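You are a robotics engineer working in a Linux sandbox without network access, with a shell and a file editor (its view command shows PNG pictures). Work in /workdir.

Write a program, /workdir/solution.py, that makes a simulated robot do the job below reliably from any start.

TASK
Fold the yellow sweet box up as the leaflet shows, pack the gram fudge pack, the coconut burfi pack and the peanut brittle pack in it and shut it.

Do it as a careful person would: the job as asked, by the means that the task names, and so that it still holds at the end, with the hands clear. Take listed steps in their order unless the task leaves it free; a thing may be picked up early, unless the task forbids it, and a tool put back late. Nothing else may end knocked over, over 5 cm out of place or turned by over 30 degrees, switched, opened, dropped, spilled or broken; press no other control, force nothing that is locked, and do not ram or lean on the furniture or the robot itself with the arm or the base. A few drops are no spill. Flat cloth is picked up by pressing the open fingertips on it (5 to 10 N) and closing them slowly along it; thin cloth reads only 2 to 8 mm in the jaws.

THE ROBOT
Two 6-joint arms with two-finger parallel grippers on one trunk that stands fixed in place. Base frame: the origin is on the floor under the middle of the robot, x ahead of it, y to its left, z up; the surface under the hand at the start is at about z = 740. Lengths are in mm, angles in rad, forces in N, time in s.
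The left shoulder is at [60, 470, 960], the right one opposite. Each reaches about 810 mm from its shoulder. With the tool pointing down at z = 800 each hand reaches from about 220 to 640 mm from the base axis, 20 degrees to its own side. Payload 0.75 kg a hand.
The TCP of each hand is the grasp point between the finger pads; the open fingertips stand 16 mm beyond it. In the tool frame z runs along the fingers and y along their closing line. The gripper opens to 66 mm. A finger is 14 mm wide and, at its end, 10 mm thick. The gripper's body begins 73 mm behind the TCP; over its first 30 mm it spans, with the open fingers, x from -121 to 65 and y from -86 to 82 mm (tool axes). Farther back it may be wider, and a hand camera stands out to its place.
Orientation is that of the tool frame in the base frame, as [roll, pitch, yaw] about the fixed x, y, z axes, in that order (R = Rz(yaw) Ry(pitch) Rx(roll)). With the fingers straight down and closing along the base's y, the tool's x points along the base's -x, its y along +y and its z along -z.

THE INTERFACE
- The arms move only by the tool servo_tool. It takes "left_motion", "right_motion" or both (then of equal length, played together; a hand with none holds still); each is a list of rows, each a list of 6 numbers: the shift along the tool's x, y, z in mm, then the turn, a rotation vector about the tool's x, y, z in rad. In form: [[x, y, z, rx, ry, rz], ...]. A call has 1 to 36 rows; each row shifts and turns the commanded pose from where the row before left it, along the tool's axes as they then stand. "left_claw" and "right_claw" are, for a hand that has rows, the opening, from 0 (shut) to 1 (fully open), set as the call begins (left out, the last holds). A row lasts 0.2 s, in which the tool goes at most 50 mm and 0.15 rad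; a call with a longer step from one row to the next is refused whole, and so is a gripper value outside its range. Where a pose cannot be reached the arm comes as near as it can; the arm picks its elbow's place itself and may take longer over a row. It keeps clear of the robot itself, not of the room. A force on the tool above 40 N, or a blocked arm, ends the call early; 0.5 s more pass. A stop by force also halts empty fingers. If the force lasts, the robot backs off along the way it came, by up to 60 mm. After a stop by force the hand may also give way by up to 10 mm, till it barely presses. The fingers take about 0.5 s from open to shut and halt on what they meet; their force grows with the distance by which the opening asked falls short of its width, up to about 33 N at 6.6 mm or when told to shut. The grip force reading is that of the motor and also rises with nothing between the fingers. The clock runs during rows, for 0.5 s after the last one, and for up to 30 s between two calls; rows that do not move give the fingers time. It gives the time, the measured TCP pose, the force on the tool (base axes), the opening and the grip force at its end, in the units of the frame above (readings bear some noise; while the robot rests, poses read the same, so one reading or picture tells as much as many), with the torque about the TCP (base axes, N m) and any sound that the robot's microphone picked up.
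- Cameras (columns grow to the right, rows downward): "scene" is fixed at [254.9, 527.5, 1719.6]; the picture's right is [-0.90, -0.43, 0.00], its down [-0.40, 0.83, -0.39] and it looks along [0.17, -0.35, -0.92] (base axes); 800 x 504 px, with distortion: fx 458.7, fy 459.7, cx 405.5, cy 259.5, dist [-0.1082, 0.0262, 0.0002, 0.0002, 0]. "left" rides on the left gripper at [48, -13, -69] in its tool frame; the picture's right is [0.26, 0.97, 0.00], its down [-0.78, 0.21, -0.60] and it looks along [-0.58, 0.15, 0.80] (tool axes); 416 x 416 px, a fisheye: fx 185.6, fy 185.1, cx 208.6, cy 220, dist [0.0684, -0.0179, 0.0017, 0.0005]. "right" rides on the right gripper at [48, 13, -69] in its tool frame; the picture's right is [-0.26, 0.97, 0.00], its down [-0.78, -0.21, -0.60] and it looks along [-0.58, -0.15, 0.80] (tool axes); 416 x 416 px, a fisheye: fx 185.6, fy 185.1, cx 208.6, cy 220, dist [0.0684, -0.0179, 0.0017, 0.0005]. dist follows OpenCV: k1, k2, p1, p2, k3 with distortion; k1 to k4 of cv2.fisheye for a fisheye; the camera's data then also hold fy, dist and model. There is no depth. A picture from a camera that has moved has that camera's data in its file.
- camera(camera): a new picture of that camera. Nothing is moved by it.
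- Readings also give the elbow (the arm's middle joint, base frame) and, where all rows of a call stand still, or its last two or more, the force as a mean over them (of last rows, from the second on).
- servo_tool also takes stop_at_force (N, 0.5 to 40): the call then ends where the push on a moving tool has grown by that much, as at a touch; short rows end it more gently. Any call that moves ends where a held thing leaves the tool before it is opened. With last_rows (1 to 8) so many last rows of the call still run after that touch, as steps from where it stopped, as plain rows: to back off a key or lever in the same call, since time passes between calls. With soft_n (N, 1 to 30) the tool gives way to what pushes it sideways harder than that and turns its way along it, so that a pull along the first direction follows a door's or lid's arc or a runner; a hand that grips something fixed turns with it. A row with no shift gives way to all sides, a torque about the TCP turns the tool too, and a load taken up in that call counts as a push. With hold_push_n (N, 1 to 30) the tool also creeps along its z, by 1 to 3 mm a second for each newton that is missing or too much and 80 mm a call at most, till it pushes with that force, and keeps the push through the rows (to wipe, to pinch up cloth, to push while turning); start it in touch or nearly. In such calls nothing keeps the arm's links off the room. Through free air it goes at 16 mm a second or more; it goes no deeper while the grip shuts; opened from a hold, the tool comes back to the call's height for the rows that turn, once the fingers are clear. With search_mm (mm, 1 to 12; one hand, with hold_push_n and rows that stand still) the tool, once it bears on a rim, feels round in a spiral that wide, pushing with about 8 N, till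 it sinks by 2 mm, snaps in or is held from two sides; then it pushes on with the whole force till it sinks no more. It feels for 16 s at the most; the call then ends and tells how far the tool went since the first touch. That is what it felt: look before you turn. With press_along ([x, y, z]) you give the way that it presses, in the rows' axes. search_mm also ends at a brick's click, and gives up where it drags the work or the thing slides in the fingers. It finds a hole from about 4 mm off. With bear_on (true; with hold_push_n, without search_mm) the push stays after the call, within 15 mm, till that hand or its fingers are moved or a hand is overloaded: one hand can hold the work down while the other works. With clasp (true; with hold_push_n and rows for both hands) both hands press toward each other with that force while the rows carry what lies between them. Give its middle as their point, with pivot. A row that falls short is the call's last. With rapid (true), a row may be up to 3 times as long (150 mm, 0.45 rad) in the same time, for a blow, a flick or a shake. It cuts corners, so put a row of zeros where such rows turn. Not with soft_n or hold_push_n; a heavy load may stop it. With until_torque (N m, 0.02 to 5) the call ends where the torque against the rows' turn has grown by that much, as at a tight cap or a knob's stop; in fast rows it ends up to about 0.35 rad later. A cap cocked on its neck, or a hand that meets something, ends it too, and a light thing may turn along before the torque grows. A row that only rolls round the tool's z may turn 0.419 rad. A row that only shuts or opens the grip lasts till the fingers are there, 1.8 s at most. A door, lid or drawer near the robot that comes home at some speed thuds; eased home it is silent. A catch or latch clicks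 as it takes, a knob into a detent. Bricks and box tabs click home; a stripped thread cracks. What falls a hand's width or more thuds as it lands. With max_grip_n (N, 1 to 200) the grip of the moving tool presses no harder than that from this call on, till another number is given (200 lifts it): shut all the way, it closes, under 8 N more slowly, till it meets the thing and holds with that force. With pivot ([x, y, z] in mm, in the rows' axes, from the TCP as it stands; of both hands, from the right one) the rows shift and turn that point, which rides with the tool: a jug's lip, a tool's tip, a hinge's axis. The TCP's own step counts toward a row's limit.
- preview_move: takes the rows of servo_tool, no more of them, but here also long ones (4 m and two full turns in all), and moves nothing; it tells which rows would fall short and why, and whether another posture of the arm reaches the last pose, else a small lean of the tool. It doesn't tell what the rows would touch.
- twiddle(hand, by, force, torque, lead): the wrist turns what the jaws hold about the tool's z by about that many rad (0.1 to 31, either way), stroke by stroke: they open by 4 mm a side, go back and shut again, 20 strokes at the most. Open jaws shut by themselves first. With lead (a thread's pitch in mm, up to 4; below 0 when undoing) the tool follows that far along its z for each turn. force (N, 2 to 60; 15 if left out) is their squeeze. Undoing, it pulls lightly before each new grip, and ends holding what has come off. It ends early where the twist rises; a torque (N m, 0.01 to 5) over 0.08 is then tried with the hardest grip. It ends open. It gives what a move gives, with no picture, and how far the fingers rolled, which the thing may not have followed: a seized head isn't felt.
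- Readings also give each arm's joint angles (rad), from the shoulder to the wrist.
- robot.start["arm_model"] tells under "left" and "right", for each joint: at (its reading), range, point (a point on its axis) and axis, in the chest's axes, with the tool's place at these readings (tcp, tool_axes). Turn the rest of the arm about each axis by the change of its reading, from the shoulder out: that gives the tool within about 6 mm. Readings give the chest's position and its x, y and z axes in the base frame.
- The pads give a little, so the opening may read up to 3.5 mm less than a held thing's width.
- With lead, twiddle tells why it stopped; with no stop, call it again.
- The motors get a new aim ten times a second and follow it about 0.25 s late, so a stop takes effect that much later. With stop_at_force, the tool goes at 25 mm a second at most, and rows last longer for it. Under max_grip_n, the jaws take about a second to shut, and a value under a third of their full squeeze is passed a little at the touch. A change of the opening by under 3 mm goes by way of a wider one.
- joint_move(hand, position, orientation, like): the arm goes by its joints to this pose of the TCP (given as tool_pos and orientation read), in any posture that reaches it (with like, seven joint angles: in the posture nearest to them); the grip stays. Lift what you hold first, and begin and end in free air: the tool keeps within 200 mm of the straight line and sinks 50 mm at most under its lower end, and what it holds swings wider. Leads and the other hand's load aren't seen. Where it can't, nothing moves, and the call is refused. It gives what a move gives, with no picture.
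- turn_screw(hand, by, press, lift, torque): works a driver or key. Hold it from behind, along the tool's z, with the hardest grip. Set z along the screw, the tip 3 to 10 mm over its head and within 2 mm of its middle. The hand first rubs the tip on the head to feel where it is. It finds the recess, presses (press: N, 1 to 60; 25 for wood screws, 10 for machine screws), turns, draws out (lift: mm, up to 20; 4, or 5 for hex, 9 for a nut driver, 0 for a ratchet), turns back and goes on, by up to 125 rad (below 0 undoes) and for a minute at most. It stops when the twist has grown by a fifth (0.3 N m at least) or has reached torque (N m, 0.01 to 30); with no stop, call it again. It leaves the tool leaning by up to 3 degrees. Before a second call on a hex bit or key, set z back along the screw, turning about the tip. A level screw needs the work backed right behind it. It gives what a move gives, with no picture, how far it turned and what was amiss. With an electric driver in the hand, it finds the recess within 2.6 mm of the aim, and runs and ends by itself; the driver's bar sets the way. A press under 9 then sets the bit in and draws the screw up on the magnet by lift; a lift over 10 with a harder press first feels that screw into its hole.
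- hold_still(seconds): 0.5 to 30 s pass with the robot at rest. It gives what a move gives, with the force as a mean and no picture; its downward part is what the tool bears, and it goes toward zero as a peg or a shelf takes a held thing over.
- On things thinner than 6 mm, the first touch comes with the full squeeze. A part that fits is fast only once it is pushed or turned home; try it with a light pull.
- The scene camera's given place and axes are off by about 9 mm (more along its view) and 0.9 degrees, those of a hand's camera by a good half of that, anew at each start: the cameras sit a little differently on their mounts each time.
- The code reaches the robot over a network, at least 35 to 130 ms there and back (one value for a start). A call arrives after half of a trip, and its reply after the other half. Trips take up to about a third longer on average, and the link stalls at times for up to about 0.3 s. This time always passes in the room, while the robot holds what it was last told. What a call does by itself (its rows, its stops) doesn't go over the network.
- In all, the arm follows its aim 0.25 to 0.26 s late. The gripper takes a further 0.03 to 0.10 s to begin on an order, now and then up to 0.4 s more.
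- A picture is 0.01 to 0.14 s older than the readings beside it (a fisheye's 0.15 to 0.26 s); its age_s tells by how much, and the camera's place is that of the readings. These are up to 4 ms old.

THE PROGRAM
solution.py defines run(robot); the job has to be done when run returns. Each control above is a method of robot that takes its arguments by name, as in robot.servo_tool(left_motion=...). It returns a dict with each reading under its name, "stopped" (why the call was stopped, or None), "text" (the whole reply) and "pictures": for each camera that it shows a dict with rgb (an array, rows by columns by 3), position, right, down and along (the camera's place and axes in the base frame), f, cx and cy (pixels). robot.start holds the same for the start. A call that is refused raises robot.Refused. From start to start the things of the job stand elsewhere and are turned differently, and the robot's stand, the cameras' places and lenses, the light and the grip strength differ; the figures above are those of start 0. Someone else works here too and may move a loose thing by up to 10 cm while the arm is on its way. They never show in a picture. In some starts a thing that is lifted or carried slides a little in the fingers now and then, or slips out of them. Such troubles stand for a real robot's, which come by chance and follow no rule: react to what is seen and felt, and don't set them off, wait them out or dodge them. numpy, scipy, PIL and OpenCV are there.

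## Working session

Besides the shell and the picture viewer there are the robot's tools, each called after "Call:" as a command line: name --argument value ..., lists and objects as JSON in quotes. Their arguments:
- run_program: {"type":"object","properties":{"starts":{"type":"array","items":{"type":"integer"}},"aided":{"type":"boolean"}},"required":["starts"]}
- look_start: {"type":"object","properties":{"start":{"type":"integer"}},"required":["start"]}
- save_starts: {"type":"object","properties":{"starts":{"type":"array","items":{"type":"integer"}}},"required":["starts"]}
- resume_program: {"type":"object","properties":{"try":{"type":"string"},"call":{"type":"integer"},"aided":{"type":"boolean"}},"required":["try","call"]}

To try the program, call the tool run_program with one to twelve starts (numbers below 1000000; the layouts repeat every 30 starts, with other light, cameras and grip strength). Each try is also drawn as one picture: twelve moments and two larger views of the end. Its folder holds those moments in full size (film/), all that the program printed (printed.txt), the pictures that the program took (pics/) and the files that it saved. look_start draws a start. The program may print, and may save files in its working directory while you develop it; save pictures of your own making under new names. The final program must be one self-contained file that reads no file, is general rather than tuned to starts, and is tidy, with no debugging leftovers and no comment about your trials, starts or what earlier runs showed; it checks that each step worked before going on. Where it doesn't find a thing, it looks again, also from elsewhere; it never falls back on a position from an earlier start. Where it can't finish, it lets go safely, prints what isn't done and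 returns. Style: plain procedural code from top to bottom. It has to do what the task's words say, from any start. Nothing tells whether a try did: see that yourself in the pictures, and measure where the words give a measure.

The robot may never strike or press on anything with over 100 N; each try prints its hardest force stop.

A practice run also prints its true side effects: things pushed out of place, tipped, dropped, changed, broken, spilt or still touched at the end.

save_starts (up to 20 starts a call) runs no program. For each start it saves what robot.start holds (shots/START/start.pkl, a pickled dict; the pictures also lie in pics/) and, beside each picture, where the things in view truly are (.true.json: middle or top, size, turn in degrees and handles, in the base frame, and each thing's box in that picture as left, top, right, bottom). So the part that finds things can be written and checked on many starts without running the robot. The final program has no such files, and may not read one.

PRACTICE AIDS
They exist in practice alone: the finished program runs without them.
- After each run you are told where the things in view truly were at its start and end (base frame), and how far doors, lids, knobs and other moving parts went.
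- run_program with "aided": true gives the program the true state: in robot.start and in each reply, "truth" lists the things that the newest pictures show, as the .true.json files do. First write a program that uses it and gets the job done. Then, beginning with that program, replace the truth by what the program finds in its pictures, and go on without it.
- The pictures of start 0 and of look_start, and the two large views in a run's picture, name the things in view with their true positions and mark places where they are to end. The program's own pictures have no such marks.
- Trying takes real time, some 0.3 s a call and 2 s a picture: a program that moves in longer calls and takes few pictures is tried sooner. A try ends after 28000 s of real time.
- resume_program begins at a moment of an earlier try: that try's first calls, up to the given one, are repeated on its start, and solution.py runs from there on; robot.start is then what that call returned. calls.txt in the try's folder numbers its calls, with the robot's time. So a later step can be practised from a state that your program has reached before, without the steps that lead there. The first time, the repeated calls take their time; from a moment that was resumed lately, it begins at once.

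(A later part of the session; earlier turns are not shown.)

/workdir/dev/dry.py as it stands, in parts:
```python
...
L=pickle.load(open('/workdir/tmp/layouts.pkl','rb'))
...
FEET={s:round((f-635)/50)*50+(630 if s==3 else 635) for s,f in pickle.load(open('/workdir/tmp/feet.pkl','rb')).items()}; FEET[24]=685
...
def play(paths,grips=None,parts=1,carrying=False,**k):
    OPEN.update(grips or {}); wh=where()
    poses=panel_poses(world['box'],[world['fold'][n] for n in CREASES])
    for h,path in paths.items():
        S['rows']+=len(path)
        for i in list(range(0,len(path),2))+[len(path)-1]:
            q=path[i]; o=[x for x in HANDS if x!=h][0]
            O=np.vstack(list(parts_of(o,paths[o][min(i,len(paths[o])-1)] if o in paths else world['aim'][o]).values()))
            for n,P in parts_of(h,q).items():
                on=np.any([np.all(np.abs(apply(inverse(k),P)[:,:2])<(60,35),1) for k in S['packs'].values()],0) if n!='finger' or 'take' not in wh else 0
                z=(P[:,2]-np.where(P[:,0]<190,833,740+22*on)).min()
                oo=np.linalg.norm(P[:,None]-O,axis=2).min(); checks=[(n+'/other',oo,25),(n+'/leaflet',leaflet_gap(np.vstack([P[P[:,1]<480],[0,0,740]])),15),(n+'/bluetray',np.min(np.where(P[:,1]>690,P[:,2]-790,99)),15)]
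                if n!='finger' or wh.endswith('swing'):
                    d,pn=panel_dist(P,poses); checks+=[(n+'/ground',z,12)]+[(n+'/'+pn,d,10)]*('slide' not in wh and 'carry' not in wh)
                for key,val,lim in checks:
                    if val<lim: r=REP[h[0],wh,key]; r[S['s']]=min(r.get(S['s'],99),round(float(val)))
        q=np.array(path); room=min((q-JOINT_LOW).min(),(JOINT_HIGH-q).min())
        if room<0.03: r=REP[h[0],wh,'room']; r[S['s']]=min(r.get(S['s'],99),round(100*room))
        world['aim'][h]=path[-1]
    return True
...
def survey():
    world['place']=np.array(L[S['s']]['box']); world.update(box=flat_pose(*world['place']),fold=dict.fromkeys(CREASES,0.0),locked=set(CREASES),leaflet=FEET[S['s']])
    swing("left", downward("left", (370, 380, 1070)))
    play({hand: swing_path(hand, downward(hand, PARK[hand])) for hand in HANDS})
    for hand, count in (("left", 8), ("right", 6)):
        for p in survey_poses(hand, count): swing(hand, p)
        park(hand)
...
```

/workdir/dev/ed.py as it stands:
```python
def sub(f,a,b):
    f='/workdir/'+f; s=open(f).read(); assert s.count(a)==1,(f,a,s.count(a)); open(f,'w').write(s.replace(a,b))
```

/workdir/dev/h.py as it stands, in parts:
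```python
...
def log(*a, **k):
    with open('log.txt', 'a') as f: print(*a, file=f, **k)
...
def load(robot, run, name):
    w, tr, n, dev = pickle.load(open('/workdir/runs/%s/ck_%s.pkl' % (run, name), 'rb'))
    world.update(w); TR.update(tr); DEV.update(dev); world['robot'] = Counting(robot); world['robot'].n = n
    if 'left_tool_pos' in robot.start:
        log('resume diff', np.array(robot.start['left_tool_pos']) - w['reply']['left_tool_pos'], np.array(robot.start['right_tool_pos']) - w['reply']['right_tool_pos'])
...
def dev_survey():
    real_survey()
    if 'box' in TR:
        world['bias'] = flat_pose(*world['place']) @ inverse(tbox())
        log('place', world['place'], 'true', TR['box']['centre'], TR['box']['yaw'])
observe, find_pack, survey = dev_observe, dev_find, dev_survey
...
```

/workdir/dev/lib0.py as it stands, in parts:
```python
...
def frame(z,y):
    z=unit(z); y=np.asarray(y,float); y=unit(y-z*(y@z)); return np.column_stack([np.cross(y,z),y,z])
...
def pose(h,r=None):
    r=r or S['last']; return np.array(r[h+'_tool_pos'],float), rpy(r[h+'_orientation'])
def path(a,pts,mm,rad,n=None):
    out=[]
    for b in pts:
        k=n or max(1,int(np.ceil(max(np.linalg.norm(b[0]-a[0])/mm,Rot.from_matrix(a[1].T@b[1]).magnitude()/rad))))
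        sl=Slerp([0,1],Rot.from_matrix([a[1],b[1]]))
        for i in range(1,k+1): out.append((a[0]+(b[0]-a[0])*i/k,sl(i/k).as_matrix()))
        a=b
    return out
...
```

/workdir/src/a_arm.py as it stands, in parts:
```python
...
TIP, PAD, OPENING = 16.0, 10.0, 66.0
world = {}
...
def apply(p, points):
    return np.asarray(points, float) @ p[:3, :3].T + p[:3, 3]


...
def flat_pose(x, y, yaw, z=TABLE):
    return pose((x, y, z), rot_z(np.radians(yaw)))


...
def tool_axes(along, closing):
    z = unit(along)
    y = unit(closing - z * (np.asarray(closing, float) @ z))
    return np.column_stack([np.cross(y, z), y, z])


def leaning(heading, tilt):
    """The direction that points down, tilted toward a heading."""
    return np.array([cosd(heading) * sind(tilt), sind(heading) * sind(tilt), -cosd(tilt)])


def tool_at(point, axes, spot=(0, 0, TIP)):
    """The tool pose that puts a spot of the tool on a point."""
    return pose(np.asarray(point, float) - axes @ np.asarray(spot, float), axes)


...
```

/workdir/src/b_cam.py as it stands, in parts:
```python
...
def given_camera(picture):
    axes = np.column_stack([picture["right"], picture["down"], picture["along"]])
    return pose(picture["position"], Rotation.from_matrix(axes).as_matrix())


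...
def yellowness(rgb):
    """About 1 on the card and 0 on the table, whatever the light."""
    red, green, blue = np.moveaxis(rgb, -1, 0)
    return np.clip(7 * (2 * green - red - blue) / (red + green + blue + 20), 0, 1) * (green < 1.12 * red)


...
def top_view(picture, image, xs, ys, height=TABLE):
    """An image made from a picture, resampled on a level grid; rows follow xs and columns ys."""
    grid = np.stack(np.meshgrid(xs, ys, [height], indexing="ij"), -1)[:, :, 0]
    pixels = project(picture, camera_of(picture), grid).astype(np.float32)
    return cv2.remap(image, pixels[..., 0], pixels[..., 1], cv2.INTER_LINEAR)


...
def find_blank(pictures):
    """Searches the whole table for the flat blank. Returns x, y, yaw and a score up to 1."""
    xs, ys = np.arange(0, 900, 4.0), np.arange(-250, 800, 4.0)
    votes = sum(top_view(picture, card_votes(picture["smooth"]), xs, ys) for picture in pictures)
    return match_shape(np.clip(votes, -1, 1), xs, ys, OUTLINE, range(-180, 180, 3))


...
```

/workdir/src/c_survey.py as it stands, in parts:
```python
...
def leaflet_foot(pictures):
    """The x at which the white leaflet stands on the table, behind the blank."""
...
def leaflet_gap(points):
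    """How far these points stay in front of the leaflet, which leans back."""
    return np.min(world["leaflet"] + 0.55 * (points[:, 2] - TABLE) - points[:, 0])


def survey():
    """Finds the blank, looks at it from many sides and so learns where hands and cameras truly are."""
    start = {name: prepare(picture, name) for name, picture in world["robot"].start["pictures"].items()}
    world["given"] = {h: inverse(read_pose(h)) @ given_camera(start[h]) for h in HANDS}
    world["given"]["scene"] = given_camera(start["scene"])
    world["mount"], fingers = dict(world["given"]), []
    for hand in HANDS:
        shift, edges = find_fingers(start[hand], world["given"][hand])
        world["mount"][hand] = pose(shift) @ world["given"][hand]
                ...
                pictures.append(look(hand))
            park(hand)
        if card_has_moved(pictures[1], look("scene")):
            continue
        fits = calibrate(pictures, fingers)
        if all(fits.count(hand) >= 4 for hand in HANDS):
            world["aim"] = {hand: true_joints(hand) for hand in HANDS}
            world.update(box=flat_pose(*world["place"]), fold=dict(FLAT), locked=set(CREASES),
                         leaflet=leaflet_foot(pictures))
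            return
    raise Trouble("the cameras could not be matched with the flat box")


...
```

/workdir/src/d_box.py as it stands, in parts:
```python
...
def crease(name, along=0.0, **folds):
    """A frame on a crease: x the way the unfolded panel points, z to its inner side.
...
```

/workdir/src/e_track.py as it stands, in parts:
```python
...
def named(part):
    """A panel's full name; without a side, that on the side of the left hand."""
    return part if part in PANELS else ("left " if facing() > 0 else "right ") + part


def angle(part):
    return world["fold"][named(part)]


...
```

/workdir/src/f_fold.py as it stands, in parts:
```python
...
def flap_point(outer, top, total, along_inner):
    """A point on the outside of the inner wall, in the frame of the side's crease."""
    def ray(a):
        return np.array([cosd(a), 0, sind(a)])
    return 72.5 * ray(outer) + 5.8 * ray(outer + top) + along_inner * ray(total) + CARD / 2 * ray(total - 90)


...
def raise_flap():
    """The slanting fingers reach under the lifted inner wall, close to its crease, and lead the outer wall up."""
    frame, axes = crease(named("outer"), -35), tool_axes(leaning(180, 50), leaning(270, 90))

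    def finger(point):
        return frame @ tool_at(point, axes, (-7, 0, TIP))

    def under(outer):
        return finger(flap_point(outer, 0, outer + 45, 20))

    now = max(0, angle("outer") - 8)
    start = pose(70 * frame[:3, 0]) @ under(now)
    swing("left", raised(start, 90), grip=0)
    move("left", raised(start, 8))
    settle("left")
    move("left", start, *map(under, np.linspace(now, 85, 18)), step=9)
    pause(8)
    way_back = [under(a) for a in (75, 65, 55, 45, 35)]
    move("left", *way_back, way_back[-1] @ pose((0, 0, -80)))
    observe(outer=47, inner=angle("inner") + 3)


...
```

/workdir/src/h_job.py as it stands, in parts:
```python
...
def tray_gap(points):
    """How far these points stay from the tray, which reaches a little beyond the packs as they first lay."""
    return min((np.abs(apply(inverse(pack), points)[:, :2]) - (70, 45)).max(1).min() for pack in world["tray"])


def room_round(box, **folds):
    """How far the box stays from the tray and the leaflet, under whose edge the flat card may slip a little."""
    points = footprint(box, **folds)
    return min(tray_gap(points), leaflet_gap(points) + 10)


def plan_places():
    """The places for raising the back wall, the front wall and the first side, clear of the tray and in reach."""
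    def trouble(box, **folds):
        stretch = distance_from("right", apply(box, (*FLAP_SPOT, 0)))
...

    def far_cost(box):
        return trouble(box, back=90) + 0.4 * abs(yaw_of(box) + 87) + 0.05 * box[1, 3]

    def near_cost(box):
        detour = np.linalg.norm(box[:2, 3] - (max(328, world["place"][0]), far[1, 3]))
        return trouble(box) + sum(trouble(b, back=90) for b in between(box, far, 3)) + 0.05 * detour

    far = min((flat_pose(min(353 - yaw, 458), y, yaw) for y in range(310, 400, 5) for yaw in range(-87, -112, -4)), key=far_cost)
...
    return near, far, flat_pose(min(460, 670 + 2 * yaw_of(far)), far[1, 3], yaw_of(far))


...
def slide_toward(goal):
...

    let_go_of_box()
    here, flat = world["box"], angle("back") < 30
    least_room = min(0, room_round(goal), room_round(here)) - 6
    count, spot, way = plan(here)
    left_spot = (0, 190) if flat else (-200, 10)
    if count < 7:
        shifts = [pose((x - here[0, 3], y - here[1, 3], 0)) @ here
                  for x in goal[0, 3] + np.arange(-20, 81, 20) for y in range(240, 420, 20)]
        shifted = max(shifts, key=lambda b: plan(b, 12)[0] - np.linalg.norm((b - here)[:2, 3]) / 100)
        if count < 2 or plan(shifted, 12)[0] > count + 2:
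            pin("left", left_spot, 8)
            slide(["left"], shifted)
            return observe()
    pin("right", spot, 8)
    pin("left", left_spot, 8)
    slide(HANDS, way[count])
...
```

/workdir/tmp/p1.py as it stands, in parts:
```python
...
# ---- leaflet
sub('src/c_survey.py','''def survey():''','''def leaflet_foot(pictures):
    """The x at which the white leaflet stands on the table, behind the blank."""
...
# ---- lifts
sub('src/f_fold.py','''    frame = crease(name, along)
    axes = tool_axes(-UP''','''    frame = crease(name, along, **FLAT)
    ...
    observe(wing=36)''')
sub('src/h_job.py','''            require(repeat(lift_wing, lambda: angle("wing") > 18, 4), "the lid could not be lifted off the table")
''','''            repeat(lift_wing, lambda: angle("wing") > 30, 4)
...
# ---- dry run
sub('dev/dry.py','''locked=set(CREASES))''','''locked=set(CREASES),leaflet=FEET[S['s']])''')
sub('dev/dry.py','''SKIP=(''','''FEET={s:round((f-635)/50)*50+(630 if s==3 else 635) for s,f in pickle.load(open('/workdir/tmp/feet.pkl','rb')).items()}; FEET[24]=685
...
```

View /workdir/tmp/v.png

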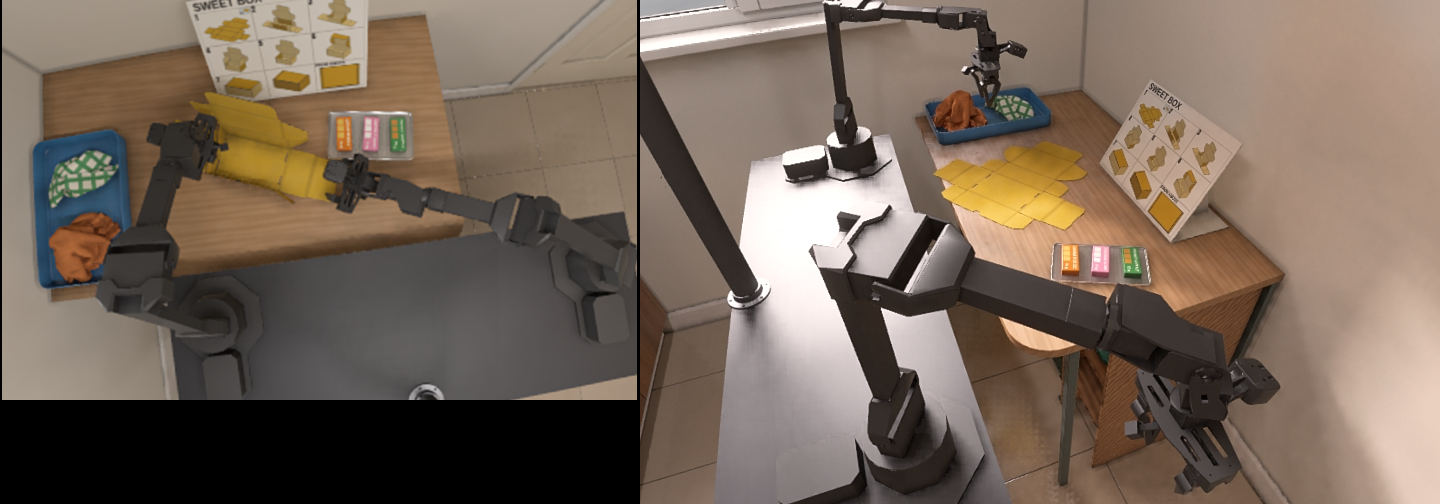

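```bash
cd /workdir; cat > tmp/p2.py <<'E'
import sys; sys.path.insert(0,'dev')
from ed import sub
sub('src/f_fold.py','''crease(named("outer"), -35), tool_axes(leaning(180, 50), leaning(270, 90))

    def finger(point):
        return frame @ tool_at(point, axes, (-7, 0, TIP))

    def under(outer):
        return finger(flap_point(outer, 0, outer + 45, 20))
''','''crease(named("outer"), -40), tool_axes(leaning(180, 26), leaning(270, 90))

    def under(outer):
        total = outer + np.interp(outer, (0, 35), (68, 45))
        return frame @ tool_at(flap_point(outer, 0, total, 18), axes, (-7, 0, TIP))
''')
sub('src/f_fold.py','''    start = pose(70 * frame[:3, 0]) @ under(now)''','''    start = pose(78 * frame[:3, 0]) @ under(now)''')
sub('src/f_fold.py','''inner=angle("inner") + 3)''','''inner=40)''')
sub('dev/dry.py',"""P[:,1]>690,P[:,2]-790,99)),15)""","""P[:,1]>BLUE[S['s']],P[:,2]-790,99)),10)""")
sub('dev/dry.py','''SKIP=(''','''BLUE=pickle.load(open('/workdir/tmp/blue.pkl','rb'))
SKIP=(''')
E
python3 tmp/p2.py; cat > dev/blue2.py <<'E'
exec(open('/workdir/dev/off.py').read())
ys=np.arange(500,900,2.0); xs=np.arange(330,520,4.0); out={}; L=pickle.load(open('/workdir/tmp/layouts.pkl','rb'))
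for s in range(30):
    st=pickle.load(open('/workdir/shots/%d/start.pkl'%s,'rb')); p=dict(st['pictures']['scene'],name='scene')
    world['mount']['scene']=given_camera(p); rgb=p['rgb'].astype(np.float32); p['smooth']=cv2.GaussianBlur(rgb,(0,0),0.7)
    x,y,yaw,sc=find_blank([dict(p,bright=p['smooth'].max(-1),yellow=yellowness(p['smooth']))])
    m=np.median(top_view(p,np.float32(rgb[...,2]>1.5*rgb[...,0]+8),xs,ys),0)>0.5
    e=ys[np.argmax(m)]-(y-L[s]['box'][1]) if m.any() else 785
    out[s]=round((e-685)/50)*50+685; print(s,int(e),end=' | ')
pickle.dump(out,open('/workdir/tmp/blue.pkl','wb'))
E
python3 dev/blue2.py; echo; time dev/dryall
```

```text
0 785 | 1 730 | 2 638 | 3 682 | 4 729 | 5 785 | 6 842 | 7 631 | 8 582 | 9 634 | 10 732 | 11 785 | 12 727 | 13 731 | 14 587 | 15 785 | 16 628 | 17 905 | 18 641 | 19 593 | 20 663 | 21 785 | 22 637 | 23 579 | 24 785 | 25 785 | 26 680 | 27 684 | 28 688 | 29 785 | 
1 ok  s(332 340 -59) s(314 390 -84) s(440 335 -87) c(335 230 65) c(400 340 -65) b(320 160) b(320 160)
2 ok  s(378 320 -61) s(338 310 -87) s(440 310 -87)  b(320 40) b(320 40) b(320 40)
3 ok  s(327 342 -117) s(315 328 -93) s(312 325 -87) s(440 325 -87)  b(320 40) b(320 40) b(320 60)
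4 ok  s(328 355 -87) s(458 355 -111) s(448 355 -111)  b(320 60) b(320 60)
5 ok  s(312 325 -87) s(440 325 -87)  b(320 60) b(320 40) b(320 40)
6 ok  s(338 310 -87) s(440 310 -87)  b(322 40) b(322 60) b(322 60)
7 ok  s(338 310 -87) s(440 310 -87)  b(320 60) b(320 40) b(320 40)
8 ok  s(338 310 -87) s(440 310 -87)  b(320 40) b(320 40) b(320 40)
9 ok  s(338 310 -87) s(440 310 -87)  b(320 40) b(320 40) b(320 40)
10 ok  s(312 370 -87) s(458 370 -111) s(448 370 -111)  b(320 60) b(320 40)
11 ok  s(328 315 -87) s(440 315 -87)  b(320 60) b(320 60) b(320 40)
12 ok  s(328 310 -87) s(440 310 -87)  b(320 80) b(320 80)
13 ok  s(338 355 -87) s(456 355 -103)  b(320 80) b(320 80)
14 ok  s(418 280 -58) s(338 310 -87) s(440 310 -87)  b(342 40) b(342 40) b(342 40)
15 ok  s(328 310 -87) s(440 310 -87)  b(320 40) b(320 40) b(320 40)
r slide_toward>pin>set_down fish/ground min 3 n 1 [1]
r move_box>slide_toward>slide fish/ground min 1 n 2 [11]
r hold_box>pin>set_down fish/ground min 5 n 2 [1]
l fold_side>roll_side>set_grip fish/right inner min 6 n 15 [1, 2, 3, 4]
l raise_walls>overfold_back_wall>lead_back_wall d405/bluetray min -10 n 5 [8, 14]
r move_box>slide_toward>slide room min 0 n 3 [3, 5]
r slide_toward>pin>set_down room min 0 n 3 [6]
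l pin>set_down>swing fish/left wing min 7 n 2 [4, 10]
r pack_box>bring_nearer>take room min 2 n 2 [14]
r bring_nearer>take>set_grip room min 2 n 2 [14]
l overfold_back_wall>lead_back_wall>set_grip d405/bluetray min -9 n 2 [8, 14]
l fold_side>fold_in fish/bluetray min -8 n 2 [8, 14]
l fold_side>raise_flap finger/bluetray min -16 n 2 [8, 14]
l fold_side>roll_side rail/bluetray min -15 n 2 [8, 14]
16 ok  s(338 310 -87) s(440 310 -87)  b(320 40) b(320 40) b(320 40)
17 ok  s(312 340 -87) s(431 340 -91) s(444 340 -91)  b(320 100) b(320 100)
18 ok  s(374 304 -78) s(338 310 -87) s(440 310 -87)  b(358 40) b(358 80) b(358 80)
19 ok  s(338 310 -87) s(440 310 -87)  b(320 60) b(320 60) b(320 60)
20 ok  s(338 310 -87) s(440 310 -87)  b(320 60) b(320 60) b(320 60)
21 ok  s(312 320 -106) s(312 320 -87) s(440 320 -87)  b(320 60) b(320 120)
22 ok  s(338 310 -87) s(440 310 -87)  b(320 40) b(320 40) b(340 60)
23 ok  s(338 310 -87) s(440 310 -87)  b(320 60) b(320 60) b(320 60)
24 ok  s(338 325 -87) s(440 320 -87)  b(320 40) b(320 40)
25 ok  s(338 320 -87) s(440 320 -87)  b(460 140) b(320 120)
26 ok  s(338 310 -87) s(440 310 -87)  b(320 40) b(340 60) b(360 80)
27 ok  s(398 340 -68) s(338 310 -87) s(440 310 -87)  b(332 60) b(332 40) b(332 40)
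28 ok  s(338 310 -87) s(440 310 -87)  b(360 80) b(320 40) b(320 40)
29 ok  s(338 310 -87) s(440 310 -87)  b(360 80) b(340 60) b(320 40)
l raise_walls>overfold_back_wall>lead_back_wall d405/bluetray min -10 n 5 [19, 23]
l fold_side>roll_side>set_grip fish/right inner min 6 n 14 [16, 17, 18, 19]
r  room min 0 n 1 [17]
r move_box>slide_toward>slide fish/ground min 1 n 5 [17, 21, 24, 25]
r move_box>slide_toward>slide room min 0 n 4 [21]
r hold_box>pin>set_down fish/ground min 6 n 4 [17]
r slide_toward>pin>set_down room min 0 n 4 [29]
l overfold_back_wall>lead_back_wall>set_grip d405/bluetray min -9 n 2 [19, 23]
l fold_side>fold_in fish/bluetray min -8 n 2 [19, 23]
l fold_side>raise_flap finger/bluetray min -16 n 2 [19, 23]
l fold_side>roll_side rail/bluetray min -15 n 2 [19, 23]
l pack_box>bring_nearer>take room min 2 n 2 [25]
l bring_nearer>take>set_grip room min 2 n 2 [25]
l pack_box>bring_nearer>swing finger/ground min 12 n 1 [25]
real	5m43.191s
user	10m59.648s
sys	0m1.466s
```

```bash
cd /workdir; cat > tmp/p3.py <<'E'
import sys; sys.path.insert(0,'dev')
from ed import sub
sub('src/c_survey.py','''def survey():''','''def basket_edge(pictures):
    """The y at which the blue basket begins, on the left of the blank."""
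    ys, edges = np.arange(500, 900, 2.0), []
    for picture in pictures:
        red, _, blue = np.moveaxis(top_view(picture, picture["smooth"], np.arange(330, 520, 4.0), ys), -1, 0)
        on_basket = ys[np.mean(blue > 1.5 * red + 8, axis=0) > 0.5]
        if len(on_basket) > 7:
            edges.append(on_basket[0])
    return np.percentile(edges, 20) if edges else np.inf


def survey():''')
sub('src/c_survey.py','''leaflet=leaflet_foot(pictures))''','''leaflet=leaflet_foot(pictures), basket=basket_edge(pictures))''')
sub('src/h_job.py','''        return 3 * max(0, 8 - room_round(box, **folds)) + 2 * max(0, stretch - 700)''','''        crowding = apply(box, (-330, 0, 0))[1] - world["basket"]
        return 3 * max(0, 8 - room_round(box, **folds)) + 2 * max(0, stretch - 700) + 0.5 * max(0, crowding)''')
sub('src/h_job.py','''0.05 * box[1, 3]''','''0.05 * abs(box[1, 3] - 310)''')
sub('src/h_job.py','''    far = min((flat_pose(min(353 - yaw, 458), y, yaw) for y in range(310, 400, 5) for yaw in range(-87, -112, -4)), key=far_cost)
    near = min((flat_pose(x, y, -87) for x in (312, 320, 328, 338) for y in range(300, 400, 5)), key=near_cost)
''','''    ys = range(245, 400, 5)
    far = min((flat_pose(min(353 - yaw, 458), y, yaw) for y in ys for yaw in range(-87, -112, -4)), key=far_cost)
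    near = min((flat_pose(x, y, -87) for x in (312, 320, 328, 338) for y in ys), key=near_cost)
''')
sub('src/h_job.py','''    return min(tray_gap(points), leaflet_gap(points) + 10)''','''    return min(tray_gap(points), leaflet_gap(points) + 10, world["basket"] - points[:, 1].max())''')
sub('src/h_job.py','''from the tray and the leaflet, under''','''from tray, basket and leaflet, under''')
sub('src/h_job.py','''for y in range(240, 420, 20)]''','''for y in range(200, 420, 20)]''')
sub('dev/dry.py','''leaflet=FEET[S['s']]''','''leaflet=FEET[S['s']],basket=BLUE[S['s']]''')
sub('dev/h.py','''log('place', world['place'],''','''log('place', world['place'], 'leaflet', world['leaflet'], 'basket', world['basket'],''')
E
python3 tmp/p3.py; printf 'l fold_side>roll_side>set_grip fish/right\n' >> tmp/d0.txt; time dev/dryall 8,14,2 19,23,18; ./b; (for i in $(seq 1 200); do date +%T; top -bn1 | sed -n '3p;8,10p'; sleep 60; done > tmp/top.txt 2>&1 &)
```

```text
8 ok  s(338 255 -87) s(440 255 -87)  b(320 40) b(320 40) b(320 40)
14 ok  s(418 280 -58) s(338 255 -87) s(440 255 -87)  b(342 40) b(342 40) b(342 40)
2 ok  s(378 320 -61) s(338 305 -87) s(440 305 -87)  b(320 40) b(320 40) b(320 40)
l raise_walls>overfold_back_wall>lead_back_wall d405/bluetray min 9 n 3 [8, 14, 2]
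r pack_box>bring_nearer>take room min 2 n 1 [14]
r bring_nearer>take>set_grip room min 2 n 1 [14]
19 ok  s(338 255 -87) s(440 255 -87)  b(320 60) b(320 60) b(320 60)
23 ok  s(338 255 -87) s(440 255 -87)  b(320 60) b(320 60) b(320 60)
18 ok  s(374 300 -78) s(338 305 -87) s(440 305 -87)  b(358 40) b(358 80) b(358 80)
l raise_walls>overfold_back_wall>lead_back_wall d405/bluetray min 9 n 3 [19, 23, 18]
r slide_toward>pin>set_down room min 3 n 1 [18]
real	1m7.676s
user	2m11.636s
sys	0m0.449s
```

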